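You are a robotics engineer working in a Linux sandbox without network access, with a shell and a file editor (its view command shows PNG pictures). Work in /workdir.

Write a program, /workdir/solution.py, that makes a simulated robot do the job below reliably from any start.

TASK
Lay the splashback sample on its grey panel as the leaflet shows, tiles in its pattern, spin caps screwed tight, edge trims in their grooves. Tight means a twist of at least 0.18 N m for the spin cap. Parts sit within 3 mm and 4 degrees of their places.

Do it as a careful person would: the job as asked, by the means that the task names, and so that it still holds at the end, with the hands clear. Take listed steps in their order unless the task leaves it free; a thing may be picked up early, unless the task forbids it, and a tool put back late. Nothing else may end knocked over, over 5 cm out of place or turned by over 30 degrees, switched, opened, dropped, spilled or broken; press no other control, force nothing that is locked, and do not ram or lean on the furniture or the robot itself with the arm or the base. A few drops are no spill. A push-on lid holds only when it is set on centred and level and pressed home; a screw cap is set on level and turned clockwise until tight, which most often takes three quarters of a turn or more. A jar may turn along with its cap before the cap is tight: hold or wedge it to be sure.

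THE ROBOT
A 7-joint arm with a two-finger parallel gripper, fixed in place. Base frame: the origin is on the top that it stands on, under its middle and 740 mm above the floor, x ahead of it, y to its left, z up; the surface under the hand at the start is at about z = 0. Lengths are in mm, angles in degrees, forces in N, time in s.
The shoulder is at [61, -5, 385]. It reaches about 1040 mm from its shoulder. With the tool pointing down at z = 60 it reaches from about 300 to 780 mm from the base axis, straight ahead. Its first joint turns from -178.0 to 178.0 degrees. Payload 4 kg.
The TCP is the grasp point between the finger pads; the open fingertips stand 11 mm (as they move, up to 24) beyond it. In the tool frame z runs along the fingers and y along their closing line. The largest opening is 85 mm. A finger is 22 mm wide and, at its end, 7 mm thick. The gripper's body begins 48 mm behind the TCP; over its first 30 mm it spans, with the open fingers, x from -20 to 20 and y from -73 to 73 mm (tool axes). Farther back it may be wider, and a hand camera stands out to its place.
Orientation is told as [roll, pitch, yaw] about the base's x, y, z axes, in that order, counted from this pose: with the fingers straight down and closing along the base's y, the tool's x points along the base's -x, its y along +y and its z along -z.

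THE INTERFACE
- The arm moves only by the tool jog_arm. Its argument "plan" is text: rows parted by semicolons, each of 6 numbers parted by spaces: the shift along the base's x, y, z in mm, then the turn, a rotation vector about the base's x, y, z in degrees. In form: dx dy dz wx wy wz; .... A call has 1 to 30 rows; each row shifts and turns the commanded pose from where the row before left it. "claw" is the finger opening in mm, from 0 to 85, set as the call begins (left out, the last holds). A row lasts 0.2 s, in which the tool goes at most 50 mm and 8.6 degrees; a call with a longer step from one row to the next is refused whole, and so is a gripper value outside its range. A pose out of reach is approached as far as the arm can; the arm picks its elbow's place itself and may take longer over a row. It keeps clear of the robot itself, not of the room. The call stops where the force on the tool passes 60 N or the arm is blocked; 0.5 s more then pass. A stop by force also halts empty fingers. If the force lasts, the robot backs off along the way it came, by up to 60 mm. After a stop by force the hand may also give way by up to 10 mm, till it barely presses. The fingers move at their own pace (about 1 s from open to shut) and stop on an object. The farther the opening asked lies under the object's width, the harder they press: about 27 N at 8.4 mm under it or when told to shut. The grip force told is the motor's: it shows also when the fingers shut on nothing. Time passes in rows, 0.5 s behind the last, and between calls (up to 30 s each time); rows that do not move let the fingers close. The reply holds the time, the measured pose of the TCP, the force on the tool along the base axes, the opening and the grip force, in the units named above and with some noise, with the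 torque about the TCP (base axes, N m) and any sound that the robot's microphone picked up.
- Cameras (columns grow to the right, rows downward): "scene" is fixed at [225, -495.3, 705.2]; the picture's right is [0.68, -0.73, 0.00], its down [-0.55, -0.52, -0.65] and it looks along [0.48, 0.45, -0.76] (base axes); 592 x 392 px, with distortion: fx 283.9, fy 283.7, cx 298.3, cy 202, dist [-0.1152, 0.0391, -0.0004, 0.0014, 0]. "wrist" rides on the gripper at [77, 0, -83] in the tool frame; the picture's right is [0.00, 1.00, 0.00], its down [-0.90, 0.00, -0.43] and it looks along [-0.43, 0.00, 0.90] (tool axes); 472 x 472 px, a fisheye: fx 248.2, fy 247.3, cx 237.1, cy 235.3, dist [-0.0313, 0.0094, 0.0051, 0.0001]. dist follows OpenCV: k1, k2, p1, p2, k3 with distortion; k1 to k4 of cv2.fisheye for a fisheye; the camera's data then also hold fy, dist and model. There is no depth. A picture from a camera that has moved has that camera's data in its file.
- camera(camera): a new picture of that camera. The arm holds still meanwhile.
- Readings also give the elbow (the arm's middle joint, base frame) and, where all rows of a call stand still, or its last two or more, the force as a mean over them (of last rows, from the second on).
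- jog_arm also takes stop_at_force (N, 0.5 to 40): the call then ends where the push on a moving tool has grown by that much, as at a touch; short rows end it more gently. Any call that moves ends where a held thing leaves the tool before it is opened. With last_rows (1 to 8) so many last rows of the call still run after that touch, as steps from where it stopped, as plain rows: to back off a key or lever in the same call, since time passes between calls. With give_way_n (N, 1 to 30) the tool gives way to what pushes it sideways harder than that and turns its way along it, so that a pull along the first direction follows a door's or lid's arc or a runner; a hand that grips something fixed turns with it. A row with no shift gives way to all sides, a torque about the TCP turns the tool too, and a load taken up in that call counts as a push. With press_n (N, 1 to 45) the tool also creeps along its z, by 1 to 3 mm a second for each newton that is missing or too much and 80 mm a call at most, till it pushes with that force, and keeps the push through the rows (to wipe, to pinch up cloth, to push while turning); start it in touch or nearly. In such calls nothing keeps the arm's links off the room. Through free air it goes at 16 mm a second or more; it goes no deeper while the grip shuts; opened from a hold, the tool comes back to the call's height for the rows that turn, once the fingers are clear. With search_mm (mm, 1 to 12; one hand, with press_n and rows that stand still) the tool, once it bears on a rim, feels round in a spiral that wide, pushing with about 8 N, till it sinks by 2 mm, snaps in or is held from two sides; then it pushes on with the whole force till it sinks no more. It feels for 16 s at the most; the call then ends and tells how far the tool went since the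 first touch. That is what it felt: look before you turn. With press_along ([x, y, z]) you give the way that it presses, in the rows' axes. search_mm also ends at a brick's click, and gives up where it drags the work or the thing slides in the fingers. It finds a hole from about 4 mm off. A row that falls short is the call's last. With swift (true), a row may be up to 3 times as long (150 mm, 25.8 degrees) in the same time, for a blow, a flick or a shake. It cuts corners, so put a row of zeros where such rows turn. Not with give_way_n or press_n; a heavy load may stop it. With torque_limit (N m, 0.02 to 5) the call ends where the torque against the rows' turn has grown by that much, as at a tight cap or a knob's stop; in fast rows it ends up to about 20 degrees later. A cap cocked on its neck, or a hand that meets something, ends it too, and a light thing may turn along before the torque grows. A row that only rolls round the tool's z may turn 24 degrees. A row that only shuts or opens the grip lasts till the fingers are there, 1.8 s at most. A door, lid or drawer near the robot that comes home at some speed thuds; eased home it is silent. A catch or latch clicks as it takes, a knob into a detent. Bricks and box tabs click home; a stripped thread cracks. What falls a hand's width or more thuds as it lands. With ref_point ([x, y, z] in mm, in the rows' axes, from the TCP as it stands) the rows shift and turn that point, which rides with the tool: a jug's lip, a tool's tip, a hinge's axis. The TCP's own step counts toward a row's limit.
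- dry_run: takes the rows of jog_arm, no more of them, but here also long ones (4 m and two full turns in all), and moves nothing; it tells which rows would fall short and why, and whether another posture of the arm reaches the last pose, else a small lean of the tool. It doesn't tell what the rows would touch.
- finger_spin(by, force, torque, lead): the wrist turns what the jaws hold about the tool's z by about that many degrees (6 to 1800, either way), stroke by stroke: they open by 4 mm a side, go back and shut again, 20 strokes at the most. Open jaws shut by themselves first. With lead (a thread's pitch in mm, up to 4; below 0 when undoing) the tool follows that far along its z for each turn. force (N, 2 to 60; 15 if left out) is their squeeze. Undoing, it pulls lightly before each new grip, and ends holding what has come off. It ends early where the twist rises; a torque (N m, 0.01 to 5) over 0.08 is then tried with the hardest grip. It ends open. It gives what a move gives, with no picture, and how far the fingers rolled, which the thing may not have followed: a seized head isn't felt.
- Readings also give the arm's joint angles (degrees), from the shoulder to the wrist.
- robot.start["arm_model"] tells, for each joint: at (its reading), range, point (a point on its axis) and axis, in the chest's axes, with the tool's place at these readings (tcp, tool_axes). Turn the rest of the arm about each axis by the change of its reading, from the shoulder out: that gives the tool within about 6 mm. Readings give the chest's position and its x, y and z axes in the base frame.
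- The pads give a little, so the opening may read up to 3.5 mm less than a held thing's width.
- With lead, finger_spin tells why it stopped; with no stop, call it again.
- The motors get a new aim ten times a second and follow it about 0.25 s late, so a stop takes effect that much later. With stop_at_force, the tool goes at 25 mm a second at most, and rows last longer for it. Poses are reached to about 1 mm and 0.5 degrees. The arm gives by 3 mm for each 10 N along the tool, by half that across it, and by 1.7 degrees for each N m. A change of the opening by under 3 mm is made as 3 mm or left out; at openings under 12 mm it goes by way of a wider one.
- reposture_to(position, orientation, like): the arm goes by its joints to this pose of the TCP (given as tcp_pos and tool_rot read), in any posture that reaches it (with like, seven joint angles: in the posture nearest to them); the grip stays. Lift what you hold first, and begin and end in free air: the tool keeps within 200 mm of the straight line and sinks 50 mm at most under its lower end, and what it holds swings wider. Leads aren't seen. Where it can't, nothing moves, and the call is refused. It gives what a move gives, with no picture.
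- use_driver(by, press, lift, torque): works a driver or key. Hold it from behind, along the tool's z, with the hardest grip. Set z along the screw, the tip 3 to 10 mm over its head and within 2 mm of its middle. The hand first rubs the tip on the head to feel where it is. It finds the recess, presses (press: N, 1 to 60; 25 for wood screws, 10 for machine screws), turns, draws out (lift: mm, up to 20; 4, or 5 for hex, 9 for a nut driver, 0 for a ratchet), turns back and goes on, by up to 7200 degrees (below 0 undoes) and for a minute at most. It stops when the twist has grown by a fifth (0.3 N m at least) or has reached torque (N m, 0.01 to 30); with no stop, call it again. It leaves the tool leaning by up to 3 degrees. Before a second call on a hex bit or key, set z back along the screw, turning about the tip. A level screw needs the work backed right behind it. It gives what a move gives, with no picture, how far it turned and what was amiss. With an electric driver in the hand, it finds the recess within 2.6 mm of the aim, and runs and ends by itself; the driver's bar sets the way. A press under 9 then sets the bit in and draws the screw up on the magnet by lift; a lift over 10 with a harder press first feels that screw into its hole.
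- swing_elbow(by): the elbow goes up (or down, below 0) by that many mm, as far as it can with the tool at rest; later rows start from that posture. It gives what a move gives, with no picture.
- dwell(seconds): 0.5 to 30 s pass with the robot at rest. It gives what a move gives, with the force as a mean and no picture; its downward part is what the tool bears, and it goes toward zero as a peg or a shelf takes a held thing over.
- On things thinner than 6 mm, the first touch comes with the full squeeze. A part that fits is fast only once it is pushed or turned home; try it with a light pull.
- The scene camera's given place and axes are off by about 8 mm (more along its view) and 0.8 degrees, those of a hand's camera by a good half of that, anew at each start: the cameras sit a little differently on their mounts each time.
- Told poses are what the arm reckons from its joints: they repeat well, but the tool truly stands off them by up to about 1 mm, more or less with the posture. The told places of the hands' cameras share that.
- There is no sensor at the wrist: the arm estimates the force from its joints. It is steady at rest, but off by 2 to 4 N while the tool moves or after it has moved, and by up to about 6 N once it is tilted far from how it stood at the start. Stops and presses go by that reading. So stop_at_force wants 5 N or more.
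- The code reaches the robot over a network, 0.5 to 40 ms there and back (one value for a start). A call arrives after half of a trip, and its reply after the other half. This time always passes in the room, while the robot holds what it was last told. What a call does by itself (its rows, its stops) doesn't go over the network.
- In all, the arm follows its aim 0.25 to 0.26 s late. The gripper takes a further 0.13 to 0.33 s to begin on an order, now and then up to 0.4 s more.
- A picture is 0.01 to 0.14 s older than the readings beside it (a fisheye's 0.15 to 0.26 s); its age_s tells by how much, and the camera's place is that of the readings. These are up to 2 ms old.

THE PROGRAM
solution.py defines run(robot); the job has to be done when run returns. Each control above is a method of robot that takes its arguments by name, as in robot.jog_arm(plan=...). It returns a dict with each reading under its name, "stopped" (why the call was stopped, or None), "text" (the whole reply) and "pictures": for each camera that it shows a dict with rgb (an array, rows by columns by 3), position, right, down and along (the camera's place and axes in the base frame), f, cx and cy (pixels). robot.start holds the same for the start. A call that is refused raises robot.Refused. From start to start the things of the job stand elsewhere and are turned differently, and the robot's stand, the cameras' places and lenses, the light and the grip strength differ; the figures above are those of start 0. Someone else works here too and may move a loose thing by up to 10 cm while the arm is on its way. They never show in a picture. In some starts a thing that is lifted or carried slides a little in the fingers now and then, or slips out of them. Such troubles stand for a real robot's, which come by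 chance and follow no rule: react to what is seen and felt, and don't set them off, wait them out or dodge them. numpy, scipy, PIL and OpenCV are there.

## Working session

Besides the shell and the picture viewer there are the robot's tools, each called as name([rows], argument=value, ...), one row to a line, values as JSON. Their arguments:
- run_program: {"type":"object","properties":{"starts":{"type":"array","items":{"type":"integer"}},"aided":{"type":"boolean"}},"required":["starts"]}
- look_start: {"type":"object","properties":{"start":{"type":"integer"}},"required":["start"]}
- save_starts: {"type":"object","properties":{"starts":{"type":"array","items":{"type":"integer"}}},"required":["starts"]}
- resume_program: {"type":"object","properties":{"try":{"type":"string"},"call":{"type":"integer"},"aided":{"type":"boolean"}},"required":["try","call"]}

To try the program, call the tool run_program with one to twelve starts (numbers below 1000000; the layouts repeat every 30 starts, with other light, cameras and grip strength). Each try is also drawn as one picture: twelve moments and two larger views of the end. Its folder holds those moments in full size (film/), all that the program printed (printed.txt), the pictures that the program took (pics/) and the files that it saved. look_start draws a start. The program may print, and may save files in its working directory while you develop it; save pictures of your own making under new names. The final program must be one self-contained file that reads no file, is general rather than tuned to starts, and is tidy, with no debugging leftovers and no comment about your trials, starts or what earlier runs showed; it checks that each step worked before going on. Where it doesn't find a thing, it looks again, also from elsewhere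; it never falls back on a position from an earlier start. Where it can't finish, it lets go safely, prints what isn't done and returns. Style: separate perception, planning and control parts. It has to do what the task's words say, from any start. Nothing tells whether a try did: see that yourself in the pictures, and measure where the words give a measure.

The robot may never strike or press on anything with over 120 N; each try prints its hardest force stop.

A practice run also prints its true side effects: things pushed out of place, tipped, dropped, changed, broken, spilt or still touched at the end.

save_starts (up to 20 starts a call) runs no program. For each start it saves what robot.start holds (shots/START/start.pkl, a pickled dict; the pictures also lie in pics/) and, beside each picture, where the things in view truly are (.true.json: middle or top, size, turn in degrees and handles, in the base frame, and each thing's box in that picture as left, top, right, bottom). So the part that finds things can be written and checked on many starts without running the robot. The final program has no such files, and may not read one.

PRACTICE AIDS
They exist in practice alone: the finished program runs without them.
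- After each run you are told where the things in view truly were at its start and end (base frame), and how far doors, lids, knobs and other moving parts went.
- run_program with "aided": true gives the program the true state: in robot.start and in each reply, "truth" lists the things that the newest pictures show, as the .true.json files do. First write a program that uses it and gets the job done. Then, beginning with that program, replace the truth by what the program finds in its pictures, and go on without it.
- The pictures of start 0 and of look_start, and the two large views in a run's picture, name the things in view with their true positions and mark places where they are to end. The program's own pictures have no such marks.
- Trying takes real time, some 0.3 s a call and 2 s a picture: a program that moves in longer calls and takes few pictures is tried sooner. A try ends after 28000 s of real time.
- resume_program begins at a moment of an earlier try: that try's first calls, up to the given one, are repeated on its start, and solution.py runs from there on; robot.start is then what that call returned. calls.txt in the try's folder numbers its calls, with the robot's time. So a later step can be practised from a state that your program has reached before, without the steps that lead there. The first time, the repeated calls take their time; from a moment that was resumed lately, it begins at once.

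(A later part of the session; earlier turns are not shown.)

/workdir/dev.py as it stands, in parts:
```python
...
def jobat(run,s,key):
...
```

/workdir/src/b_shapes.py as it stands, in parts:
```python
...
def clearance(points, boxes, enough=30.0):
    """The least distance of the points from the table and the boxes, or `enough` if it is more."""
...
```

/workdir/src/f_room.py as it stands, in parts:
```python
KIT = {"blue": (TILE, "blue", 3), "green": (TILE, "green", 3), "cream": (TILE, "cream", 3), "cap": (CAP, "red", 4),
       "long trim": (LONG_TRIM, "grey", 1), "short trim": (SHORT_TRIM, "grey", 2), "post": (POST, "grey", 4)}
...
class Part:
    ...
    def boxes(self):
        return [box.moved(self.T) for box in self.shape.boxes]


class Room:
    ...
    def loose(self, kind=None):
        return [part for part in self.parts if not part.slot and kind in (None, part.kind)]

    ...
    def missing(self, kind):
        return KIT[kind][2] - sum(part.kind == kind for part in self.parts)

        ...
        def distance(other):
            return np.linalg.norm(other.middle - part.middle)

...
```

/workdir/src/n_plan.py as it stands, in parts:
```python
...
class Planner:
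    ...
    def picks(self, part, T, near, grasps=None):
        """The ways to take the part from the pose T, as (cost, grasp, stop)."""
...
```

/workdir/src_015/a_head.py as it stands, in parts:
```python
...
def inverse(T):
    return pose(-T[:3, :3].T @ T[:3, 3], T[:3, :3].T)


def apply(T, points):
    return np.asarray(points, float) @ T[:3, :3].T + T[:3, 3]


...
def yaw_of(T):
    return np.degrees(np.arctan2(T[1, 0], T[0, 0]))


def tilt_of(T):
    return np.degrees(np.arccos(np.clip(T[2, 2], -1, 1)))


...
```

```bash
cd /workdir; cat src/p_arm.py src/r_job.py
```

```text
# ========================================================================= control

class Trouble(Exception):
    """A step did not go as planned."""


class Arm:
    """The robot's controls. `aim` is the commanded pose, to which the rows of a jog add.

    `part` is what the hand holds and `grasp` how; every move checks that it is still there.
    """

    def __init__(self, robot, router):
        self.robot, self.router, self.state = robot, router, robot.start
        self.aim, self.optics = self.tool, Optics()
        self.part = self.grasp = None
        self.came_from = self.tool[:3, 3]

    @property
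    def tool(self):
        return pose(self.state["tcp_pos"], Rotation.from_euler("xyz", self.state["tool_rot"], degrees=True).as_matrix() @ TOOL_DOWN)

    @property
    def joints(self):
        return np.array(self.state["joint angles"], float)

    @property
    def gap(self):
        return float(np.clip(self.state["finger_gap"], 0, 85))

    @property
    def body(self):
        """Points on the hand and on what it holds, in the tool frame."""
        hand = hand_points(round(self.gap), 11.0)
        return np.r_[hand, apply(inverse(self.grasp.H), self.part.shape.points[::3])] if self.part else hand

    def command(self, name, **arguments):
        """Run a control; returns why it was stopped, or None."""
        self.came_from = self.tool[:3, 3]
        self.state = getattr(self.robot, name)(**arguments)
        if self.state["stopped"]:
            self.aim = self.tool
        if self.part and self.gap < self.grasp.width - 4:
            self.router.room.forget(self.part)
            self.part = None
            raise Trouble("the part slipped out of the fingers")
        return self.state["stopped"]

    def follow(self, poses, step=20.0, turn_step=6.0, **options):
        """Move through the poses in straight lines, by at most so much a row; returns why it was stopped, or None."""
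        rows = []
        for a, b in zip([self.aim] + poses, poses):
            distance, angle = apart(a, b)
            count = int(max(distance / step, angle / turn_step) + 0.999) or 1
            rows += [(difference(a, b) / count, between(a, b, (k + 1) / count)) for k in range(count)]
        for first in range(0, len(rows), 30):
            batch = rows[first:first + 30]
            self.aim = batch[-1][1]
            stopped = self.command("jog_arm", plan=";".join(" ".join("%.3f" % v for v in row) for row, _ in batch), **options)
            if stopped:
                return stopped
        return None

    def move(self, *poses, step=15.0):
        if self.follow(list(poses), step):
            raise Trouble("the hand was stopped")

    def home_in(self, T):
        """Come down to the pose T, always by the same way, so that the joints' lag can be made up for."""
        aim = T
        for _ in range(4):
            self.move(nudged(aim, np.array([2, 2, 7, 0, 0, 1.0])), shifted(aim, Z * 5), aim, step=4.0)
            error = difference(self.tool, T)
            if np.linalg.norm(error[:2]) < 0.25 and abs(error[5]) < 0.15:
                return
            aim = nudged(aim, error)

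    def feel(self, way, force=7.0, step=3.0):
        """Move along the way; returns whether the tool met something. A stop counts if a second push gets no farther."""
        end, stopped_at = shifted(self.aim, way), None
        while self.follow([end], step, stop_at_force=force):
            if stopped_at is not None and apart(stopped_at, self.tool)[0] < 2:
                return True
            stopped_at = self.tool
        return False

    def wiggle_in(self, width):
        """Press down and feel round in a spiral till the held part sinks; then take the pressure off."""
        self.command("jog_arm", plan="0 0 0 0 0 0;0 0 0 0 0 0", press_n=12.0, search_mm=width, press_along=[0, 0, -1])
        self.aim = self.tool

    def wipe(self, shift):
        """Move by the level shift while pressing down."""
        self.follow([self.aim, self.aim, self.aim, self.aim, shifted(self.aim, shift)], 3.0, press_n=10.0, press_along=[0, 0, -1])
        self.aim = self.tool

    def grip(self, gap):
        self.follow([self.aim], claw=float(np.clip(gap, 0, 85)))

    def let_go(self, gap):
        self.part = None
        self.grip(gap)

    def travel(self, postures):
        """Go by the joints to the first of the postures to which there is a clear way."""
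        for goal in itertools.islice(postures, 5):
            route = self.router.route(self.joints, goal, self.body)
            try:
                for q in route or []:
                    self.aim = self.router.kinematics.forward(q[None])[0][0]
                    angles = Rotation.from_matrix(self.aim[:3, :3] @ TOOL_DOWN).as_euler("xyz", degrees=True)
                    if self.command("reposture_to", position=self.aim[:3, 3].tolist(), orientation=angles.tolist(), like=q.tolist()):
                        raise Trouble("the arm was stopped on its way")
            except self.robot.Refused:
                self.aim = self.tool
                continue
            if route is not None:
                return
        raise Trouble("there is no clear way")

    def look(self):
        self.command("dwell", seconds=0.5)
        return View(self.robot.camera(camera="wrist")["pictures"]["wrist"], self.tool, round(self.gap), self.optics)

    def look_at(self, point, height, yaws=None):
        self.travel(self.router.viewpoints(np.array(point, float), height, self.joints, self.body, yaws))
        return self.look()


# ========================================================================= the job

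SURVEY = ((-300, -290), (-430, -130), (-290, -60), (0, -290), (260, -330), (410, -280), (300, -140), (440, -50), (300, 10))
FARTHER = ((-430, -300), (-330, 60), (-120, -150), (120, -150), (130, -320), (540, -170), (300, -440), (-330, -440), (420, 100), (-480, 30))
THREAD, CAP_WIDTH, TWIST = 3.0, 27.3, 0.35      # the cap's pitch and width, and the torque in N m at which its last strokes end
PATIENCE = 20                                   # steps for one place


class Job:
    def __init__(self, robot):
        self.room = Room()
        router = Router(Kinematics(robot.start), self.room)
        self.planner, self.arm = Planner(router), Arm(robot, router)
        self.slots, self.taken_from = [], None

    # ---- getting to know the bench

    def find_work(self):
        """Find the panel and the leaflet, and read the pattern."""
        arm, room = self.arm, self.room
        arm.follow([shifted(arm.aim, Z * max(0, 340 - arm.aim[2, 3]))], claw=85.0)
        for bearing in (0, 40, -40, 80, -80):
            panel, score = find_panel([arm.look_at(turn(Z, bearing) @ X * 370, 430)])
            if score < SURE:
                continue
            views = []
            for x, y in ((-70, 70), (90, 70), (100, 140), (-20, 0)):
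                views.append(arm.look_at(apply(panel, (x, y, -PANEL_TOP)), 400))
                panel, score = calibrate(views, panel)
                if score < SURE:
                    break
                leaflet, score = find_leaflet(views, panel)
                pattern = read_pattern(views, leaflet)
                if len(views) > 1 and score > SURE and pattern:
                    room.panel, room.leaflet, room.unexplored, self.slots = panel, leaflet, 64.0, slots_for(pattern)
                    return
        raise Trouble("the panel and the leaflet were not found")

    def calibrate(self):
        arm, room = self.arm, self.room
        stations = ((60, 0, 0), (40, -20, -45), (0, 20, -90), (-40, -20, -135), (-60, 0, 180))
        views = [arm.look_at(apply(room.panel, (x, y, 0)), 165, [yaw_of(room.panel) + yaw]) for x, y, yaw in stations]
        room.panel, score = calibrate(views, room.panel)
        arm.optics.grey = chroma(shade(views, apply(room.panel, lattice(range(-140, 141, 10), range(-70, 71, 10), [0]))))
        trace("calibrate", score, difference(np.eye(4), arm.optics.mount), room.panel[:3, 3], yaw_of(room.panel))

    def survey(self):
        arm, room = self.arm, self.room
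        heading = yaw_of(room.leaflet)
        views = [arm.look_at(apply(room.leaflet, (x, y, 0)), 270, [heading, heading + 180]) for x, y in SURVEY]
        room.trays = [(shape, find_tray(shape, views, room.leaflet, side)[0]) for shape, side in ((TILE_TRAY, -1), (PARTS_TRAY, 1))]
        review(views, room)
        room.unexplored = 0.0
        trace("survey", {k: room.missing(k) for k in KIT if room.missing(k)})

    def look_around(self, point, height=210.0):
        """Two pictures of the point, from different sides."""
        first = self.arm.look_at(point + Z * 10, height)
        side = unit(np.cross(Z, point)) * 45
        return [first, self.arm.look_at(point + side * np.sign(side @ (point - first.pose[:3, 3]) + 1e-6), height - 30, [yaw_of(first.tool) + d for d in (90, 270)])]

    def inspect(self):
        """Look at the sample: find the panel if it has been moved, and take note of the parts that are no longer in their places."""
        room = self.room
        views = [self.arm.look_at(apply(room.panel, (x, 0, 0)), 215) for x in (-70, 70, 0)]
        panel, score = track_panel(views, room)
        if score < SURE:
            raise Trouble("the panel is not in sight")
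        room.move_panel(panel)
        review(views, room)
        for part in [part for part in room.parts if part.slot and part.kind != "cap"]:
            if not (track(part, views, room) and part.slot.holds(part.T, room.panel)):
                trace("DOUBT", part.slot.name, part.slot.offset(part.T, room.panel))
                part.T = room.panel @ part.slot.local
                if not track(part, self.look_around(part.middle, 170), room):
                    trace("GONE", part.slot.name)
                    room.forget(part)
                elif not part.slot.holds(part.T, room.panel, 1.15):
                    trace("OUT", part.slot.name, part.slot.offset(part.T, room.panel))
                    part.slot = None
            if part.slot:
                part.T = room.panel @ part.slot.local

    def find(self, kind):
        """Make sure that a loose part of the kind is known, looking farther and farther from where the hand is."""
        room, here = self.room, self.arm.tool[:3, 3] * (1, 1, 0)
        stations = sorted(apply(room.leaflet, [(x, y, 0) for x, y in SURVEY + FARTHER]), key=lambda point: np.linalg.norm(point - here))
        for point in stations:
            if room.missing(kind) <= 0 or room.loose(kind):
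                return
            review(self.look_around(point, 250), room)
        room.phantoms.clear()

    # ---- taking and putting down

    def pick(self, plan):
        """Take the part, after a close look at it; returns the plan as it stands after that look."""
        arm, room, planner, part = self.arm, self.room, self.planner, plan.part
        arm.grip(85)
        views = [] if part.shape.stands_tall(part.T) else [arm.look_at(part.middle, 180, [yaw_of(plan.pick.tool) + 180 + d for d in (45, -45)])]
        for _ in range(3):
            arm.travel([plan.pick.posture])
            views.append(arm.look())
            before = part.T
            if not (track(part, views[-1:], room) and track(part, views, room)):
                room.forget(part)
                raise Trouble(f"the {part.shape.name} is no longer where it was")
            trace("pick", part.kind, part.middle, tilt_of(part.T), part.score, difference(before, part.T), true_near(part.middle, part.kind.split()[-1]))
            same = planner.transfers(part, planner.picks(part, part.T, arm.joints, [plan.grasp]), plan.goal)
            plan = next(iter(same or planner.transfers(part, planner.picks(part, part.T, arm.joints), plan.goal)), None)
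            if not plan:
                raise Trouble(f"the {part.shape.name} cannot be taken as planned")
            if np.abs(plan.pick.posture - arm.joints).max() < 12:
                break
        part.tried.append(plan.grasp)
        arm.grip(plan.pick.opening)
        arm.move(shifted(plan.pick.tool, plan.pick.way))
        arm.feel(-plan.pick.way, 9.0, 5.0)
        if apart(arm.tool, plan.pick.tool)[0] > 3.5:
            raise Trouble(f"the fingers met something on their way to the {part.shape.name}")
        arm.grip(0)
        if abs(arm.gap - plan.grasp.width) > 2.5:
            if arm.gap < 2 and part.paint == "grey" and room.on_panel(part):
                room.parts.remove(part)
                room.phantoms.append(part)
            raise Trouble(f"the fingers did not shut on the {part.shape.name}")
        room.parts.remove(part)
        arm.part, arm.grasp, self.taken_from, part.tried = part, plan.grasp, part.T, []
        arm.move(shifted(arm.aim, Z * 12), shifted(arm.aim, plan.pick.way + Z * 5), step=8.0)
        return plan

    def sight(self):
        """Look at the held part; returns the picture and whether the part has moved in the fingers."""
        arm, view = self.arm, self.arm.look()
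        H, score = in_hand(arm.part, arm.grasp.H, view)
        distance, angle = apart(inverse(H), inverse(arm.grasp.H))
        trace("sight", score, difference(inverse(arm.grasp.H), inverse(H)))
        if score > 0.7 * SURE:
            arm.grasp = arm.grasp._replace(H=H)
        arm.part.T = view.tool @ inverse(arm.grasp.H)
        return view, score > 0.7 * SURE and (distance > 5 or angle > 4)

    def carry(self, goal):
        """Bring the held part to the start of its way down to the goal; returns that transfer and a picture from there."""
        arm = self.arm
        self.sight()
        for _ in range(3):
            here = Stop(arm.tool, None, arm.joints, arm.gap)
            plans = self.planner.transfers(arm.part, [(0, arm.grasp, here)], goal, 3)
            if not plans:
                break
            arm.travel(plan.place.posture for plan in plans)
            view, moved = self.sight()
            if not moved:
                return min(plans, key=lambda plan: np.abs(plan.place.posture - arm.joints).max()), view
        raise Trouble(f"the {arm.part.shape.name} cannot be put down as it is held")

    def release(self, stop):
        """Let go of the held part where it is and draw back; returns the part."""
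        arm, part = self.arm, self.arm.part
        part.T = arm.tool @ inverse(arm.grasp.H)
        self.room.parts.append(part)
        arm.let_go(stop.opening)
        arm.move(shifted(arm.aim, stop.way), step=8.0)
        arm.grip(85)
        return part

    def put_down(self, goal):
        """Set the held part on a free place. If it cannot rest as it is held, see where it falls."""
        arm = self.arm
        plan, _ = self.carry(goal)
        arm.move(shifted(plan.target @ arm.grasp.H, Z * 28))
        self.sight()
        arm.move(shifted(plan.target @ arm.grasp.H, Z * 22), step=6.0)
        arm.feel(-Z * 32, 6.0, 2.0)
        part = self.release(plan.place)
        if part.shape.slope(plan.target) > 2 or abs(part.T[2, 3] - plan.target[2, 3]) > 6:
            self.room.forget(part)
            review(self.look_around(part.middle * (1, 1, 0)), self.room)
        else:
            part.T = shifted(plan.target, (part.T - plan.target)[:3, 3] * (1, 1, 0))
        trace("put down", part.kind, part.middle, true_near(part.middle))

    def poke(self, stop, way, force, onward=None):
        """From the stop, push along the way with the shut fingertips, and draw back. With `onward`, what they press on is slid that far first."""
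        arm = self.arm
        arm.grip(0)
        arm.travel([stop.posture])
        arm.move(shifted(stop.tool, Z * 20))
        arm.home_in(stop.tool)
        arm.feel(way, force, 1.5)
        if onward is not None:
            arm.wipe(onward)
        arm.move(shifted(arm.aim, -way), shifted(arm.aim, stop.way - way), step=8.0)
        arm.grip(85)

    def drag(self, plan):
        """Slide a part to where it can be taken."""
        part, before = plan.part, plan.part.T
        if not track(part, self.look_around(part.middle, 170), self.room) or apart(before, part.T)[0] > 6:
            raise Trouble(f"the {part.shape.name} is no longer where it was")
        self.poke(plan.stop, -Z * 14, 6.0, plan.shift)
        part.T = shifted(part.T, plan.shift)
        trace("dragged", part.kind, plan.shift, part.middle)
        review(self.look_around(part.middle), self.room)
        trace("after drag", [(p.middle.round(1), true_near(p.middle)) for p in self.room.loose(part.kind)])

    # ---- fitting parts into the sample

    def aim_at(self, view):
        """The panel's pose as the picture shows it. Part and panel are measured in one picture, so that the camera's errors cancel."""
        panel, score = track_panel([view], self.room, [box.grown(1.5) for box in self.arm.part.boxes()])
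        trace("panel", score, difference(self.room.panel, panel))
        if score < 0.7 * SURE:
            raise Trouble("the panel is no longer where it was")
        self.room.move_panel(panel)
        return panel

    def hover(self, slot):
        """Bring the held part over its place, following the panel if it has been moved; returns the transfer, and its target on the panel."""
        for _ in range(3):
            before = self.room.panel
            plan, view = self.carry(slot.goal(before))
            self.aim_at(view)
            if apart(before @ slot.local, self.room.panel @ slot.local)[0] < 8:
                return plan, inverse(before) @ plan.target
        raise Trouble("the panel does not keep its place")

    def take_aim(self, slot, local):
        """Measure the held part against the panel from close by.

        A trim hides its groove, so it is set down beside it. That also levels it and tells how deep it sits in the fingers.
        """
        arm = self.arm
        arm.move(shifted(self.room.panel @ slot.aside @ local @ arm.grasp.H, Z * (slot.entry + 9)))
        if not slot.shape.ends:
            self.aim_at(self.sight()[0])
            return
        if not arm.feel(-Z * (slot.entry + 14), 9.0, 2.0):
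            raise Trouble("the trim does not meet the panel")
        view, before = arm.look(), arm.grasp.H
        arm.part.T = view.tool @ inverse(before)
        arm.grasp = arm.grasp._replace(H=on_tongue(arm.part, before, view, self.aim_at(view)))
        trace("touch", difference(inverse(before), inverse(arm.grasp.H)), (view.tool @ inverse(arm.grasp.H))[:3, 3], true_near(arm.part.middle, "trim"))
        arm.move(shifted(arm.aim, Z * 6), step=4.0)

    def lower(self, slot, seat):
        """Lower the held part till the tool is at the seat or is stopped; returns how high it stays, and whether feeling round made it sink."""
        arm = self.arm
        arm.feel(Z * (seat[2, 3] - arm.tool[2, 3] - (0 if slot.cell[1] else 2.5)))
        first = arm.tool[2, 3] - seat[2, 3]
        if slot.shape not in (TILE, CAP) and first > 1.2:
            arm.wiggle_in(3.0 if slot.shape is POST else 2.0)
        height = arm.tool[2, 3] - seat[2, 3]
        trace("lowered", first, height, difference(arm.tool, seat))
        return height, slot.shape is POST and first - height > 3.5

    def insert(self, slot):
        """Fit the held part into its place, and let go of it."""
        arm, room = self.arm, self.room
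        plan, local = self.hover(slot)
        for count, (x, y, yaw) in enumerate(slot.tries):
            self.take_aim(slot, local)
            target = room.panel @ local
            off = np.r_[(room.panel @ slot.local)[:2, :2] @ (x, y), slot.entry + 3, 0, 0, yaw]
            arm.home_in(nudged(target, off) @ arm.grasp.H)
            height, sank = self.lower(slot, plan.goal.tools(target, arm.grasp))
            self.sight()
            trace("inserted", slot.offset(arm.part.T, room.panel), true_near(arm.part.middle, slot.name.split()[-1]))
            if slot.shape is CAP and height < 6:
                arm.move(shifted(arm.aim, Z * (slot.entry + 15)), step=6.0)
                arm.grasp = arm.grasp._replace(H=pose(Z * CAP_HEIGHT, turn(Y, 180)) @ arm.grasp.H)
                raise Trouble("the cap does not catch on the thread: it is upside down")
            nearly = height < 11 and slot.within_reach(arm.part.T, room.panel) if slot.shape is TILE else slot.shape is POST and count > 1 and height < 8
            if -5 < height < slot.slack or sank or nearly:
                self.check(self.release(plan.place), slot)
                return
            arm.move(shifted(arm.aim, Z * max(5, slot.entry + 9 - height)), step=6.0)
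        raise Trouble(f"the {slot.name} does not go in")

    def check(self, part, slot):
        """Look at a part that has just been let go of in the sample."""
        arm, room = self.arm, self.room
        if slot.shape is CAP:
            self.cap_height(part, slot)
            return
        before = part.T
        part.T = min(lookalikes(part.shape, room.panel @ slot.local), key=lambda T: apart(T, before)[1])
        views = [arm.look(), arm.look_at(part.middle + unit(np.cross(Z, arm.tool[:3, 0])) * 40, 150, [yaw_of(arm.tool) + d for d in (90, 270)])]
        panel, score = track_panel(views, room)
        if score > SURE:
            room.move_panel(panel)
        if not track(part, views, room, [before]):
            room.forget(part)
            raise Trouble(f"the {slot.name} is not in its place")
        trace("RESULT", slot.name, part.score, slot.offset(part.T, room.panel), part.middle, true_near(part.middle, slot.name.split()[-1]))

    def align(self, part, slot):
        """Push a tile that lies nearly in its place till it sits well."""
        for _ in range(5):
            push = slot.within_reach(part.T, self.room.panel) and slot.correction(part.T, self.room.panel)
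            stop = push and self.planner.push(part, *push, self.arm.joints)
            trace("nudge", push, stop and lean_of(stop.tool))
            if not stop:
                return
            _, direction, run_up = push
            self.poke(stop, direction * run_up, 16.0 if direction[2] else 8.0)
            self.check(part, slot)

    def cap_height(self, part, slot):
        """How high the cap stands above the tiles, by a picture; its pose is brought up to date."""
        view, seat = self.arm.look(), self.room.panel @ slot.local
        guesses = search(CAP, [seat], lattice((-1.5, 0, 1.5), (-1.5, 0, 1.5), np.arange(-2, slot.entry + 3)), [view], 1, "red")
        T, score = best_fit(CAP, guesses, [view], free=np.eye(6)[:3], stiffness=np.array([1, 1, 0.02]))
        trace("cap", score, T[:3, 3] - seat[:3, 3])
        if score < 0.7 * SURE:
            raise Trouble("the cap is not on its post")
        part.T = T
        return T[2, 3] - seat[2, 3]

    def stroke(self, start, centre, sweep, opening, **limit):
        """Turn the cap by one stroke and go back with open fingers; returns how far it was turned."""
        def along(angle):
            return flat_pose(*(centre - Z * THREAD * angle / 360), -angle) @ inverse(pose(centre)) @ start

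        arm = self.arm
        arm.grip(0)
        if abs(arm.gap - CAP_WIDTH) > 2.5:
            raise Trouble("the fingers did not shut on the cap")
        stopped = arm.follow([along(a) for a in np.linspace(0, sweep, sweep // 6 + 1)[1:]], turn_step=8.0, **limit)
        turned = float(np.clip(-difference(start, arm.aim)[5], 0, sweep - 1)) if stopped else sweep
        trace("stroke", turned, arm.state["torque"])
        arm.grip(opening)
        arm.follow([along(a) for a in np.linspace(turned, 0, int(turned / 7.5) + 2)[1:]], turn_step=8.0)
        return turned

    def tighten(self, part, slot):
        """Turn the cap clockwise till it is down on the tiles, and either resists twice in a row or has been turned well past that."""
        arm, seat = self.arm, self.room.panel @ slot.local
        stop, sweep = self.planner.strokes(seat, arm.joints)
        if not stop:
            raise Trouble("the cap is out of reach for turning")
        arm.grip(stop.opening + 8)
        arm.travel([stop.posture])
        arm.move(shifted(stop.tool, Z * 12))
        arm.home_in(stop.tool)
        start, centre = arm.aim, seat[:3, 3] + (arm.aim - stop.tool)[:3, 3]
        height = self.cap_height(part, slot)
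        for _ in range(6):
            last = height < 6
            left, resisted = 360 * (height + 2.5 if last else min(height - 4, 2 * THREAD)) / THREAD, 0
            while left > 0 and resisted < 2:
                turned = self.stroke(start, centre, sweep, stop.opening, **{"torque_limit": TWIST} if last else {})
                left, resisted = left - turned, resisted + 1 if turned < sweep else 0
            height = self.cap_height(part, slot)
            if last and height < 3:
                arm.grip(stop.opening + 8)
                arm.move(shifted(arm.aim, stop.way))
                part.T = seat
                return
        raise Trouble("the cap does not go down")

    # ---- the job, step by step

    def advance(self, slot):
        """Take one step toward filling the slot."""
        room = self.room
        for part in room.loose(slot.kind):
            if slot.within_reach(part.T, room.panel):
                if slot.shape is CAP:
                    self.tighten(part, slot)
                if slot.shape is TILE:
                    self.align(part, slot)
                if slot.holds(part.T, room.panel):
                    part.T, part.slot = room.panel @ slot.local, slot
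                    return
        self.find(slot.kind)
        plan = self.planner.next_step(slot, self.arm.joints)
        if not plan:
            raise Trouble(f"no {slot.shape.name} was found that can be taken")
        if isinstance(plan, Drag):
            return self.drag(plan)
        trace("plan", plan.cost, "slot" if plan.goal.slot else "park", lean_of(plan.pick.tool), lean_of(plan.place.tool), plan.grasp.width)
        plan = self.pick(plan)
        return self.insert(slot) if plan.goal.slot else self.put_down(plan.goal)

    def free_hand(self):
        """Put down what is held, or else open the fingers, and draw the hand up."""
        arm = self.arm
        if arm.part:
            arm.follow([shifted(arm.aim, Z * max(0, 85 - apply(arm.tool, arm.body)[:, 2].min()))], 10.0)
            self.sight()
            goal = self.planner.unloading(arm.part, arm.grasp, Stop(arm.tool, None, arm.joints, arm.gap))
            self.put_down(goal or Goal([(self.taken_from, 0)], PICK_RISE))
        arm.grip(min(85, arm.gap + 10))
        arm.follow([shifted(arm.aim, Z * max(0, 110 - arm.tool[2, 3]))], 10.0)
        arm.grip(85)

    def recover(self):
        """After some trouble: free the hand, and see how things lie around it and, while a part is lost, back along its last way."""
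        room, here, back = self.room, self.arm.tool[:3, 3], self.arm.came_from
        points = np.linspace(here, back, int(np.linalg.norm(here - back) / 130 + 1.5)) * (1, 1, 0)
        self.free_hand()
        for point in points:
            views = self.look_around(point)
            track_trays(views, room, point)
            review(views, room)
            if not room.dropped:
                break
        if PANEL.boxes[0].moved(room.panel).distance(points).min() < 80:
            self.inspect()

    def open_slots(self):
        return [slot for slot in self.slots if not any(part.slot is slot for part in self.room.parts)]

    def work(self):
        self.find_work()
        self.calibrate()
        self.survey()
        self.assemble()

    def assemble(self):
        steps, troubled, inspected = collections.Counter(), False, False
        while self.open_slots() or not inspected:
            slot = next(iter(self.open_slots()), None)
            steps[slot] += 1
            if steps[slot] > PATIENCE:
                raise Trouble("too many tries")
            mark(self, slot)
            try:
                if troubled:
                    troubled = False
                    self.recover()
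                elif not slot or (slot.kind == "cap" and slot.name.startswith("far left") and steps[slot] == 1):
                    self.inspect()
                    inspected = not slot
                else:
                    self.advance(slot)
            except (Trouble, self.arm.robot.Refused) as trouble:
                print(f"{slot.name if slot else 'last look'}: {trouble}")
                trace("TROUBLE", trouble)
                troubled = True

    def finish(self):
        """Leave the hand empty and clear of the work, and tell what is not done."""
        for _ in range(3):
            try:
                self.free_hand()
                break
            except Trouble as trouble:
                print(f"letting go: {trouble}")
        undone = [slot.name for slot in self.open_slots()] if self.slots else ["the whole sample"]
        print("Not done: " + ", ".join(undone) + "." if undone else "The sample is laid.")
```

```bash
cd /workdir; cat src/l_route.py src/z_run.py src/x_exp.py; echo ------; cat dev.py; echo ------; cat e7.py; cat mk.sh tr.sh; cat tp.py
```

```text
@functools.lru_cache(None)
def hand_points(gap, step):
    boxes = hand_boxes(gap)
    return np.concatenate([box.surface(step if box.high[2] > -15 else 2.5 * step) for box in boxes])


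ARM_RADIUS = 65.0
JOINT_COST = np.array([1, 1, 1.5, 1, 1.5, 1.5, 0.7]) / 200


class Router:
    """Finds postures for tool poses, and ways between them that keep clear of the room."""

    def __init__(self, kinematics, room):
        self.kinematics, self.room = kinematics, room

    def options(self, tools, near):
        """For each tool pose its cheapest posture, coming from the joint angles `near`, and the cost."""
        q, strain = self.kinematics.postures(tools)
        cost = strain + np.abs(q - near) @ JOINT_COST
        pick = np.arange(len(q)), cost.argmin(1)
        return q[pick], cost[pick]

    def clearances(self, q, body):
        """For each row of joint angles, the clearance of the arm and of the points `body` on its tool."""
        obstacles, tall = self.room.obstacles(), self.room.tall_things()
        for tool, link in zip(self.kinematics.forward(q)[0], self.kinematics.links(q)):
            yield min(clearance(apply(tool, body), obstacles), clearance(link, tall, 100) - ARM_RADIUS)

    def _clear(self, way, body):
        """Whether the way keeps its distance from all things; near its ends it may be as close as the ends are."""
        q = np.concatenate([np.linspace(a, b, int(np.abs(b - a).max() / 3) + 2) for a, b in zip(way, way[1:])])
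        first, last = self.clearances(q[[0, -1]], body)
        steps = np.arange(len(q))
        gain = 2 * np.maximum(steps - 1.5, 0)
        needed = np.minimum(18, np.minimum(first - 2 + gain, last - 2 + gain[::-1]))
        order = np.argsort(steps % 4, kind="stable")
        return all(gap >= least for gap, least in zip(self.clearances(q[order], body), needed[order]))

    def _via(self, q, body, level, radius=None):
        """A posture near q with the body above the level, and the tool upright at that distance from the base if one is given; as a list."""
        T = self.kinematics.forward(q[None])[0][0]
        if radius:
            T = pointing_down(unit(T[:3, 3] * (1, 1, 0)) * radius + Z * T[2, 3], np.degrees(np.arctan2(-T[0, 1], T[1, 1])))
        rise = max(0, level - apply(T, body)[:, 2].min())
        if not radius and rise < 3:
            return [q]
        found, cost = self.options(shifted(T, Z * rise), q)
        return [found[0]] if np.isfinite(cost[0]) else []

    def _exit(self, q, body):
        """The postures that lead from q to where the hand is free to rise: out from under the robot's foot plate, if need be."""
        T = self.kinematics.forward(q[None])[0][0]
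        steps = [turn(Z, a) @ unit(T[:3, 3] * (1, 1, 0)) * d for d in (35, 70, 110) for a in (0, 40, -40, 80, -80)]
        found, cost = self.options(np.array([shifted(T, step + Z * 4) for step in steps]), q)
        ways = [[q]] + [[q, out] for out in found[np.isfinite(cost)]]
        return next((way for way in ways if self._clear(way + (self._via(way[-1], body, 180) or way[-1:]), body)), [q])

    def _ways(self, a, b, body):
        """Ways from a to b, the low ones first: what slips from the fingers there does not fall far."""
        yield [a, b]
        leave, arrive = self._exit(a, body), self._exit(b, body)[::-1]
        a, b = leave[-1], arrive[0]
        for level in (55, 84, 105, 135, 200, 290, 370):
            up, down = self._via(a, body, level), self._via(b, body, level)
            for shares, radii in (((), [None]), ((0.33, 0.67), [None]), ((0.5,), (480, 400, 340)), ((0.25,), (480, 400)),
                                  ((0.2, 0.7), (400, 340)), ((0, 1), [400]), ((0, 0.5, 1), (400, 340, 480))):
                for radius in radii:
                    yield leave + up + [q for share in shares for q in self._via(a + (b - a) * share, body, level, radius)] + down + arrive

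    def route(self, a, b, body):
        """Postures that lead from a to b in short legs, or None."""
        for way in self._ways(a, b, body):
            if self._clear(way, body):
                legs = [(p, q) for p, q in zip(way, way[1:]) if np.abs(q - p).max() > 0.01]
                return [stop for p, q in legs for stop in np.linspace(p, q, int(np.abs(q - p)[:6].max() / 70) + 2)[1:]]
        return None

    def viewpoints(self, point, height, near, body, yaws=None):
        """Postures that put the camera about `height` over the point, with the tool near one of the yaws; the best first."""
        outward = unit((point - self.kinematics.shoulder) * (1, 1, 0))
        tools, penalty = [], []
        for turned, rise, out, lean in itertools.product(range(-150, 181, 30), (0, 50, 110), (0, 70, -70, 150), (0, 20)):
            yaw = turned + (yaws[0] if yaws else 0)
            R = turn(np.cross(Z, outward), lean) @ turn(Z, yaw) @ TOOL_DOWN
            tools.append(pose(point + Z * (height + rise) + outward * out - R @ CAMERA, R))
            off = min(abs((yaw - wanted + 180) % 360 - 180) for wanted in yaws or [yaw])
            penalty.append(rise / 35 + abs(out) / 50 + lean / 12 + off / 25)
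        q, cost = self.options(np.array(tools), near)
        cost += penalty
        return (q[k] for k in np.argsort(cost) if np.isfinite(cost[k]) and next(self.clearances(q[k, None], body)) >= 22)


def run(robot):
    job = Job(robot)
    try:
        job.work()
    except Trouble as trouble:
        print(f"Giving up: {trouble}.")
    job.finish()

import re, pickle, time, traceback, base64, zlib
LOG=[]; TAG=['']; OUT=open('trace.txt','w'); NCALL=[0]
def trace(*a):
    print('#',*[('%.2f'%x if isinstance(x,(float,np.floating)) else x) for x in a],file=OUT,flush=True)
def look(self):
    self.command("dwell", seconds=0.5)
    o=self.robot.camera(camera="wrist"); NCALL[0]+=1
    LOG.append(dict(pic=o['pictures']['wrist'],state={k:v for k,v in self.state.items() if k not in('pictures','truth')},tag=TAG[0],truth=o.get('truth'),call=NCALL[0]))
    print('   pic',len(LOG)-1,file=OUT)
    return View(o["pictures"]["wrist"], self.tool, round(self.gap), self.optics)
Arm.look=look
_command=Arm.command
def command(self,name,**k):
    NCALL[0]+=1
    try: r=_command(self,name,**k)
    except self.robot.Refused as e:
        print('   REFUSED',name,np.round(k.get('position',0)),np.round(k.get('like',0)),e,file=OUT); raise
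    s=self.state; extra=[l for l in s['text'].split('\n') if l.split(':')[0].strip() not in ('t','tcp_pos','tool_rot','force','torque','finger_gap','grip_force','joint angles','elbow','chest position','chest axes','')]
    if name!='dwell' or 'heard' in s['text']: print('  ',NCALL[0],name[:4],s['t'],s['tcp_pos'],s['tool_rot'],'F',s['force'],'M',s['torque'][2],'g',s['finger_gap'],s['grip_force'],np.round(s['joint angles']).astype(int).tolist() if name[0]=='r' else '',{a:b for a,b in k.items() if a not in('plan','position','orientation','like')} or '',r or '',re.sub(r'joints allow.*?\]|mean force.*?\]|the commanded pose.*?got\.?','',' '.join(extra))[:420],file=OUT,flush=True)
    return r
Arm.command=command
np.set_printoptions(precision=2,suppress=True,linewidth=170)
def snap(job):
    r=job.room
    return dict(panel=r.panel,leaflet=r.leaflet,trays=[T for _,T in r.trays],parts=[(p.kind,p.T,p.score,p.slot and p.slot.name) for p in r.parts],mount=job.arm.optics.mount,grey=job.arm.optics.grey,kinds=[s.kind for s in job.slots],call=NCALL[0],aim=job.arm.aim)
PAT={(-1, -1): 'green', (-1, 0): 'cream', (-1, 1): 'blue', (0, -1): 'cream', (0, 0): 'blue', (0, 1): 'green', (1, -1): 'blue', (1, 0): 'green', (1, 1): 'cream'}
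def restore(job,S):
    r=job.room; r.panel,r.leaflet,r.unexplored=S['panel'],S['leaflet'],0.0; r.trays=list(zip((TILE_TRAY,PARTS_TRAY),S['trays'])); job.slots=slots_for(PAT)
    job.arm.optics.mount,job.arm.optics.grey=S['mount'],S['grey']; job.arm.aim=S['aim']; NCALL[0]=S['call']; r.parts=[]
    for k,T,sc,sl in S['parts']:
        p=Part(k,T,sc); p.slot=next((s for s in job.slots if s.name==sl),None); r.parts.append(p)
SNAPS={}
def dump(job):
    pickle.dump(dict(log=LOG,snaps=SNAPS,**snap(job)),open('log.pkl','wb'))

def true_near(p,name=""):
    name="tile" if name in COLOURS else name
    tr=LOG[-1].get('truth') or []
    c=[t for t in tr if name in t['name']]
    if not c: return None
    t=min(c,key=lambda t:np.linalg.norm(np.array(t['centre'])-p)); return 'T%s y%d t%d'%(t['centre'],t['yaw'],t['tilt']) if np.linalg.norm(np.array(t['centre'])-p)<60 else None
def resumed(robot,call=None):
    st=dict(robot.start); st.update(SNAP['start'])
    class P:
        start=st; Refused=robot.Refused
        def __getattr__(s,n): return getattr(robot,n)
    if 'tcp_pos' not in st: st.update({k:v for k,v in robot.dwell(seconds=0.5).items() if k!='pictures'})
    job=Job(P()); restore(job,SNAP)
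    if call: job.arm.aim=job.arm.tool; NCALL[0]=call
    return job
def mark(job,slot):
    name=slot.name if slot else 'end'; TAG[0]=name; SNAPS.setdefault(name,snap(job)); SNAPS[NCALL[0]]=snap(job); trace('=====',name,NCALL[0])
def main(robot,job=None):
    try:
        if job: job.assemble()
        else:
            job=Job(robot); TAG[0]='high'; job.find_work(); TAG[0]='cal'; job.calibrate(); TAG[0]='survey'; job.survey(); prepare(job); job.assemble()
    except Trouble as t: print('Giving up',t); trace('GIVING UP',t)
    except Exception: traceback.print_exc(file=OUT); print(traceback.format_exc()[-200:])
    try: job.finish()
    except Exception: traceback.print_exc(file=OUT); print(traceback.format_exc()[-200:])
    dump(job)
def prepare(job): pass
------
import glob,pickle,json,time,sys
from util import rd,save,mont,bright,grid,cam,Cam,load
exec(''.join(open(f).read() for f in sorted(glob.glob('/workdir/src/[a-w]_*.py'))))
np.set_printoptions(precision=2,suppress=True,linewidth=170)
def toolT(s): return pose(s['tcp_pos'],Rotation.from_euler('xyz',s['tool_rot'],degrees=True).as_matrix()@TOOL_DOWN)
def mkview(l,o): return View(l['pic'],toolT(l['state']),round(min(85,l['state']['finger_gap'])),o)
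NOM=pose([77.2,0,-83.1],np.array([[0,1,0],[-0.9027,0,-0.4303],[-0.4303,0,0.9027]]).T)
def fview(path,gap=85,mount=np.eye(4)):
    d=json.load(open(path+'.json')); d['rgb']=rd(path+'.png'); o=Optics(); o.mount=mount; v=View(d,np.eye(4),gap,o); return View(d,v.told@inverse(NOM),gap,o)
def draw(view,items,k=3,crop=None,g=0.7,pad=25):
    im=cv2.resize(bright(view.rgb.astype(np.uint8),g),None,fx=k,fy=k,interpolation=cv2.INTER_CUBIC); allp=[]
    for shape,T in items:
        e=shape.visible(inverse(T)[:3,:3]@view.pose[:3,3]+inverse(T)[:3,3]); p=view.project(apply(T,e[:,0])); allp.append(p)
        for u in (p+0.5)*k-0.5:
            if 0<=u[0]<im.shape[1]-1 and 0<=u[1]<im.shape[0]-1: im[int(round(u[1])),int(round(u[0]))]=(0,255,0) if k<5 else (0,255,0); cv2.circle(im,(int(round(u[0])),int(round(u[1]))),1 if k>4 else 0,(0,255,0),-1)
    if crop:
        c=(np.mean([allp[0].min(0),allp[0].max(0)],0)*k).astype(int) if len(allp[0]) else np.array([236*k]*2); h=crop*k//2
        im=cv2.copyMakeBorder(im,h,h,h,h,0); c=np.clip(c,0,472*k-1); im=im[c[1]:c[1]+2*h,c[0]:c[0]+2*h]
    return im
def ortho(view,T,x,y,res):
    a,b=np.meshgrid(np.arange(x[0],x[1],res),np.arange(y[1],y[0],-res))
    return np.clip(cv2.remap(view.rgb,view.project(apply(T,np.stack([a,b,0*a],-1))).astype(np.float32),None,cv2.INTER_CUBIC),0,255).astype(np.uint8)
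def getrun(s,run=None):
    d=sorted(glob.glob(f'/workdir/runs/{run or "*"}_start{s}/log.pkl'))[-1]; R=pickle.load(open(d,'rb'))
    o=R['optics']=Optics(); o.mount=R.get('mount',np.eye(4)); R['views']=[mkview(l,o) for l in R['log']]
    for v,l in zip(R['views'],R['log']): v.tag=l['tag']
    if 'grey' in R: o.grey=R['grey']
    elif 'panel' in R: o.grey=chroma(shade([v for v in R['views'] if v.tag=='cal'],apply(R['panel'],lattice(range(-140,141,10),range(-70,71,10),[0]))))
    return R
def truth(s):
    out={}
    for c in ('scene','wrist'):
        for t in json.load(open(f'/workdir/shots/{s%30}/pics/000_{c}.true.json'))['things']: out[(t['name'],tuple(t['centre']))]=t
    return list(out.values())
def mosaic(V,T,x,y,res):
    a,b=np.meshgrid(np.arange(x[0],x[1],res),np.arange(y[1],y[0],-res)); P=apply(T,np.stack([a,b,0*a],-1)); out=np.zeros(a.shape+(3,),np.uint8); best=np.full(a.shape,1e9)
    for v in V:
        px=v.project(P).astype(np.float32); d=np.linalg.norm(P-v.pose[:3,3],axis=-1)+1e6*(cv2.remap(v.clear,px,None,cv2.INTER_LINEAR)<0.99); m=d<best; best[m]=d[m]
        out[m]=np.clip(cv2.remap(v.rgb,px,None,cv2.INTER_CUBIC),0,255)[m]
    return out
def jobat(run,s,key):
    R=pickle.load(open(f'/workdir/runs/{run}_start{s}/log.pkl','rb')); S=R['snaps'][key] if key is not None else R
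    st=pickle.load(open(f'/workdir/shots/{int(s)%30}/start.pkl','rb'))
    class P: start=st
    job=Job(P()); r=job.room; r.panel,r.leaflet,r.unexplored=S['panel'],S['leaflet'],0.0; r.trays=list(zip((TILE_TRAY,PARTS_TRAY),S['trays']))
    job.slots=slots_for({(-1, -1): 'green', (-1, 0): 'cream', (-1, 1): 'blue', (0, -1): 'cream', (0, 0): 'blue', (0, 1): 'green', (1, -1): 'blue', (1, 0): 'green', (1, 1): 'cream'})
    job.arm.optics.mount,job.arm.optics.grey=S['mount'],S['grey']
    for k,T,sc,sl in S['parts']:
        p=Part(k,T,sc); p.slot=next((x for x in job.slots if x.name==sl),None); r.parts.append(p)
    job.log=R['log']; job.view=lambda i: mkview(R['log'][i],job.arm.optics)
    return job
def trace(*a): print('#',*[('%.2f'%x if isinstance(x,(float,np.floating)) else x) for x in a])
------
TCP= {0: [435.4, 214.7, 322.3], 1: [542.0, 150.3, 258.1], 2: [479.6, 255.9, 353.5], 3: [316.4, 441.9, 301.0], 4: [332.1, 303.6, 338.4], 5: [498.8, 215.2, 245.5], 6: [470.6, -191.7, 325.7], 7: [471.6, -269.7, 352.1], 8: [495.6, -223.9, 302.3], 9: [543.0, 36.5, 329.6], 10: [521.3, 246.8, 285.4], 11: [540.7, -55.4, 269.5], 12: [507.8, 206.1, 285.9], 13: [456.3, 219.6, 277.1], 14: [518.5, -40.1, 321.5], 15: [436.3, 319.2, 243.4], 16: [288.7, 329.7, 251.2], 17: [384.2, 311.7, 289.4], 18: [310.9, 363.9, 252.9], 19: [474.8, 88.6, 274.8], 20: [492.5, 181.7, 297.1], 21: [481.0, 170.3, 311.5], 22: [371.1, 364.7, 330.1], 23: [569.6, -179.4, 266.6], 24: [455.2, 296.0, 351.8], 25: [483.0, -172.5, 352.3], 26: [542.3, 42.5, 261.3], 27: [393.6, 231.7, 272.4], 28: [417.7, 347.3, 317.2], 29: [503.3, 167.9, 313.1]}

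def which(job):
    s=[k for k,v in TCP.items() if np.linalg.norm(np.array(v)-job.arm.robot.start['tcp_pos'])<0.5]; return s[0] if s else None
def sabotage(job):
    todo={'middle left tile':((-45,20,52),10),'middle right tile':((60,-112,25),4),'far centre tile':((30,10,60),50),'near centre tile':((150,-100,60),-35)}
    insert=job.insert; arm,room=job.arm,job.room
    def ins(slot):
        if slot.name in todo:
            p,yaw=todo.pop(slot.name); T=room.panel@flat_pose(*p,yaw)
            plan,_=job.carry(Goal([(x,0) for x in lookalikes(TILE,T)],20)); arm.move(plan.target@arm.grasp.H); trace('SABOTAGE',slot.name); arm.grip(85); arm.grip(0)
        return insert(slot)
    job.insert=ins
    adv=job.advance; once={'middle centre tile':1,'far left tile':2}
    def advance(slot):
        k=once.pop(slot.name,0)
        if k==1:
            part=room.loose(slot.kind)[0]; goal=job.planner.parking(part,[turn(Y,125),turn(Y,-125)])
            plan=job.planner.transfers(part,job.planner.picks(part,part.T,arm.joints),goal); trace('SABOTAGE flip',len(plan))
            if plan:
                job.put_down(job.pick(plan[0]).goal)
                room.parts=[p for p in room.parts if p.kind!=slot.kind or p.T[2,2]<0 or p.slot]; room.dropped=[]; trace('flipped',[(p.middle,tilt_of(p.T)) for p in room.loose(slot.kind)])
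                if room.loose(slot.kind):
                    plan=job.planner.next_step(slot,arm.joints); trace('unflip',plan and (plan.cost,tilt_of(plan.target)))
                    if plan: job.put_down(job.pick(plan).goal)
                job.survey()
        if k==2: room.move_panel(room.panel@flat_pose(25,-20,0,7)); trace('SABOTAGE panel')
        return adv(slot)
    job.advance=advance
    command=arm.command
    def cmd(name,**k):
        if arm.part and k.get('claw')==85.0:
            part=arm.part; arm.part=None; command(name,**k); room.forget(part); raise Trouble('dropped on purpose')
        return command(name,**k)
    arm.command=cmd
def prepare(job):
    s=which(job); trace('experiment',s)
    if s==6:
        job.slots=[x for x in job.slots if 'post' in x.name or x.name[:6] in ('middle','far ce','far le') and 'tile' in x.name]; sabotage(job)
    elif s is not None:
        if s in (1,5,24,27): job.slots=[x for x in job.slots if 'trim' in x.name]
        else: job.slots=[x for x in job.slots if 'trim' in x.name or 'post' in x.name]
def run(robot): main(robot)

#!/bin/bash
cd /workdir; cat src/[a-w]_*.py src/x_exp.py $1 > solution.py; python3 -c "import ast;ast.parse(open('solution.py').read())"
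#!/bin/bash
# tr.sh run start : the trace without moves
grep -h "^#\|REFUSED\|Error" /workdir/runs/$1_start$2/trace.txt | grep -v "${3:-^# sight\|^# panel\|^# truth}" | cut -c3-${4:-170}
from td import *
PAT={(-1, -1): 'green', (-1, 0): 'cream', (-1, 1): 'blue', (0, -1): 'cream', (0, 0): 'blue', (0, 1): 'green', (1, -1): 'blue', (1, 0): 'green', (1, 1): 'cream'}
def simulate(s,room,verbose=True,only=''):
    st=load(s%30); pl=Planner(Router(Kinematics(st),room)); q=np.array(st['joint angles'])
    for slot in slots_for(PAT):
        if any(p.slot and p.slot.name==slot.name for p in room.parts): continue
        p=None
        for k in range(6 if only in slot.name else 0):
            t=time.time(); r=pl.next_step(slot,q)
            if not r: print(s,slot.name,'NONE',[(p.middle.round(),round(tilt_of(p.T))) for p in room.loose(slot.kind)],'%.1fs'%(time.time()-t)); break
            if isinstance(r,Drag): print(s,slot.name,'DRAG',r.part.kind,r.shift.round(),round(lean_of(r.stop.tool)),'%.1fs'%(time.time()-t)); r.part.T=shifted(r.part.T,r.shift); q=r.stop.posture; continue
            a,b=r.pick,r.place
            if verbose or not r.goal.slot or r.cost>12: print(s,slot.name,'' if r.goal.slot else 'PARK %s %s'%(r.part.kind,r.target[:3,3].round()),'c %.1f w'%r.cost,r.grasp.width,'tilt %.0f>%.0f lean %.0f %.0f'%(tilt_of(r.part.T),tilt_of(r.target),lean_of(a.tool),lean_of(b.tool)),a.opening,b.opening,'%.1fs'%(time.time()-t))
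            if pl.router.route(q,a.posture,hand_points(85,11.0)) is None: print('   no way to pick')
            room.parts.remove(r.part)
            if pl.router.route(a.posture,b.posture,np.r_[hand_points(round(r.grasp.width),11.0),apply(inverse(r.grasp.H),r.part.shape.points[::3])]) is None: print('   no way to place')
            room.parts.append(r.part)
            q=b.posture; r.part.T=r.target
            if r.goal.slot: p=r.part; break
        if room.loose(slot.kind):
            p=p or room.loose(slot.kind)[0]; p.T,p.slot=room.panel@slot.local,slot
            if slot.kind=='cap' and only in slot.name:
                t=time.time(); stop,sw=pl.strokes(p.T,q)
                if verbose or not stop or lean_of(stop.tool)>1: print('   strokes',stop and (round(lean_of(stop.tool)),stop.posture.round()),sw,'%.1fs'%(time.time()-t))
if __name__=='__main__':
  for s in map(int,sys.argv[1:]):
    R=getrun(s); room,V=build(R); discover(V,room); room.unexplored=0; simulate(s,room,len(sys.argv)==2)
```

```bash
cd /workdir; cat > a1.py <<'E'
from dev import *
for s,kind,slotname in ((27,'long trim','long trim'),(1,'long trim','long trim'),(24,'short trim','right trim'),(8,'post','near right post'),(9,'post','near right post'),(28,'short trim','right trim')):
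    job=jobat('016',s,None); room=job.room; pl=job.planner
    q=np.array(job.log[-1]['state']['joint angles'])
    print('start',s,'leaflet',room.leaflet[:3,3],yaw_of(room.leaflet),'missing',{k:room.missing(k) for k in KIT if room.missing(k)})
    for p in room.loose(kind):
        pk=pl.picks(p,p.T,q)
        print('  ',p.kind,p.middle,'L',apply(inverse(room.leaflet),p.middle),'tilt',round(tilt_of(p.T)),'score %.2f'%p.score,'picks',len(pk))
        pts=apply(p.T,p.shape.points)
        print('    near',[(o.kind,round(clearance(pts,o.boxes()+[]) ,1)) for o in room.parts if o is not p and min(b.distance(pts).min() for b in o.boxes())<25])
    del job
E
python3 a1.py; for s in 27 1 24 8 9; do echo == $s; ./tr.sh 016 $s '^# sight\|^# panel\|^# lowered\|^# touch\|^# inserted' 150 | awk '/TROUBLE no/{c++} c<2' | tail -22; done
```

```text
start 27 leaflet [445.54 260.14   0.  ] -44.857223879241836 missing {}
   long trim [ 657.39 -209.14    7.  ] L [ 481.17 -183.23    7.  ] tilt 100 score 0.48 picks 0
    near []
start 1 leaflet [449.92 115.79   0.  ] -90.36964137781122 missing {}
   long trim [  32.01 -211.16   11.16] L [ 329.65 -415.79   11.16] tilt 62 score 0.54 picks 0
    near []
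start 24 leaflet [518.83 187.34   0.  ] -45.34887396407667 missing {}
   short trim [ 752.21 -163.22   15.  ] L [413.4  -80.34  15.  ] tilt 90 score 0.68 picks 0
    near []
start 8 leaflet [ 438.91 -197.9     0.  ] -134.82169533226448 missing {}
   post [ 118.17 -156.17   10.39] L [ 196.5  -256.92   10.39] tilt 99 score 0.66 picks 0
    near []
start 9 leaflet [521.02 187.14  -0.  ] -46.008197712911986 missing {}
   post [734.09  61.42  25.85] L [238.44  65.97  25.85] tilt 26 score 0.62 picks 0
    near []
start 28 leaflet [491.88 119.8    0.  ] -90.21908777191781 missing {}
   short trim [ 397.62 -268.28   22.5 ] L [388.43 -92.78  22.5 ] tilt 0 score 0.74 picks 168
    near [('cap', np.float64(10.0))]
   short trim [ 288.63 -291.65   22.5 ] L [ 412.22 -201.68   22.5 ] tilt 0 score 0.63 picks 180
    near []
== 27
calibrate 0.73 [-0.53  1.35  6.7   0.08  0.3   0.43] [332.72 169.32  24.  ] -44.77
 REFUSED reposture_to [103. 247. 187.] [ 80.  18.  -0. 139.  -0.  23.  85.] it found no way there; nothing moved
survey {}
experiment 27
===== long trim 54
TROUBLE no long trim was found that can be taken
===== long trim 54
===== long trim 63
== 1
calibrate 0.74 [ 1.67  1.58 -1.64 -0.14  0.7   0.2 ] [258.38 126.77  24.  ] -89.95
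survey {}
experiment 1
===== long trim 56
dragged long trim [  1.78 -24.94   0.  ] [ 454.72 -384.31    6.  ]
after drag [(array([ 462.2, -380.5,   19.2]), None)]
===== long trim 76
TROUBLE no long trim was found that can be taken
===== long trim 76
===== long trim 85
== 24
calibrate 0.71 [-0.5   2.27 -1.92 -0.2  -0.15 -0.81] [381.46  63.09  24.  ] -48.88
survey {}
experiment 24
===== long trim 52
TROUBLE no long trim was found that can be taken
===== long trim 52
===== long trim 61
== 8
pick post [ 122.84 -160.11   10.39] 99.33 0.71 [ 0.08  0.3   0.   -0.    0.   -0.13] T[122.0, -160.0, 10.0] y-71 t99
TROUBLE the fingers did not shut on the post
===== far left post 99
===== far left post 118
plan 1.06 slot 0.00 0.00 12.50
pick post [ 217.5  -312.93   30.5 ] 0.00 0.63 [ 0.36  0.53 -0.    0.   -0.   -0.5 ] T[217.0, -312.0, 31.0] y113 t0
RESULT far left post 0.57 [-0.24 -0.56  0.   -0.    0.   -1.07] [356.08 -34.    40.5 ] T[356.0, -34.0, 40.0] y138 t0
===== far left post 151
===== far right post 151
plan 3.36 slot 10.00 10.00 12.50
pick post [ 238.89 -426.82   30.5 ] 0.00 0.61 [-0.04  0.27  0.    0.   -0.    0.74] T[239.0, -426.0, 31.0] y128 t0
RESULT far right post 0.52 [ 0.34  0.19  0.    0.   -0.    0.56] [ 287.19 -112.85   40.5 ] T[287.0, -112.0, 40.0] y48 t0
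===== far right post 191
===== near left post 191
plan 3.23 slot 10.00 10.00 12.50
pick post [ 157.8  -360.66   30.5 ] 0.00 0.63 [-0.14  0.55  0.   -0.    0.    0.36] T[158.0, -360.0, 31.0] y-8 t0
RESULT near left post 0.55 [ 0.04 -0.26  0.    0.    0.   -0.45] [315.71   1.16  40.5 ] T[316.0, 1.0, 40.0] y48 t0
===== near left post 230
===== near right post 230
TROUBLE no post was found that can be taken
===== near right post 230
===== near right post 248
== 9
RESULT far left post 0.53 [ 0.69  0.    0.    0.    0.   -0.13] [348.94  91.52  40.5 ] T[348.0, 91.0, 40.0] y-124 t0
===== far left post 91
===== far right post 91
plan 1.33 slot 0.00 0.00 12.50
pick post [ 540.76 -169.26   30.5 ] 0.00 0.65 [-0.38 -0.12  0.    0.   -0.   -0.58] T[540.0, -170.0, 31.0] y12 t0
RESULT far right post 0.50 [ 0.18 -0.63  0.    0.    0.   -0.4 ] [434.53  33.45  40.5 ] T[434.0, 33.0, 40.0] y56 t0
===== far right post 128
===== near left post 128
plan 3.22 slot 0.00 0.00 12.50
pick post [ 620.63 -186.86   30.5 ] 0.00 0.63 [-0.44 -0.08  0.    0.   -0.    0.16] T[620.0, -188.0, 31.0] y35 t0
RESULT near left post 0.51 [ 0.04 -0.15  0.   -0.    0.   -0.85] [318.57  47.01  40.5 ] T[318.0, 46.0, 40.0] y146 t0
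===== near left post 167
===== near right post 167
plan 8.96 park 31.54 46.00 14
pick post [735.33  61.3   25.2 ] 23.65 0.62 [-0.83 -1.49  2.96 -6.54  2.66  0.91] T[735.0, 60.0, 25.0] y-122 t24
pick post [735.46  61.23  25.13] 24.03 0.58 [ 0.09 -0.2  -0.01 -0.44  0.   -0.23] T[735.0, 60.0, 25.0] y-122 t24
TROUBLE the fingers did not shut on the post
===== near right post 191
===== near right post 200
TROUBLE no post was found that can be taken
===== near right post 200
===== near right post 209
```

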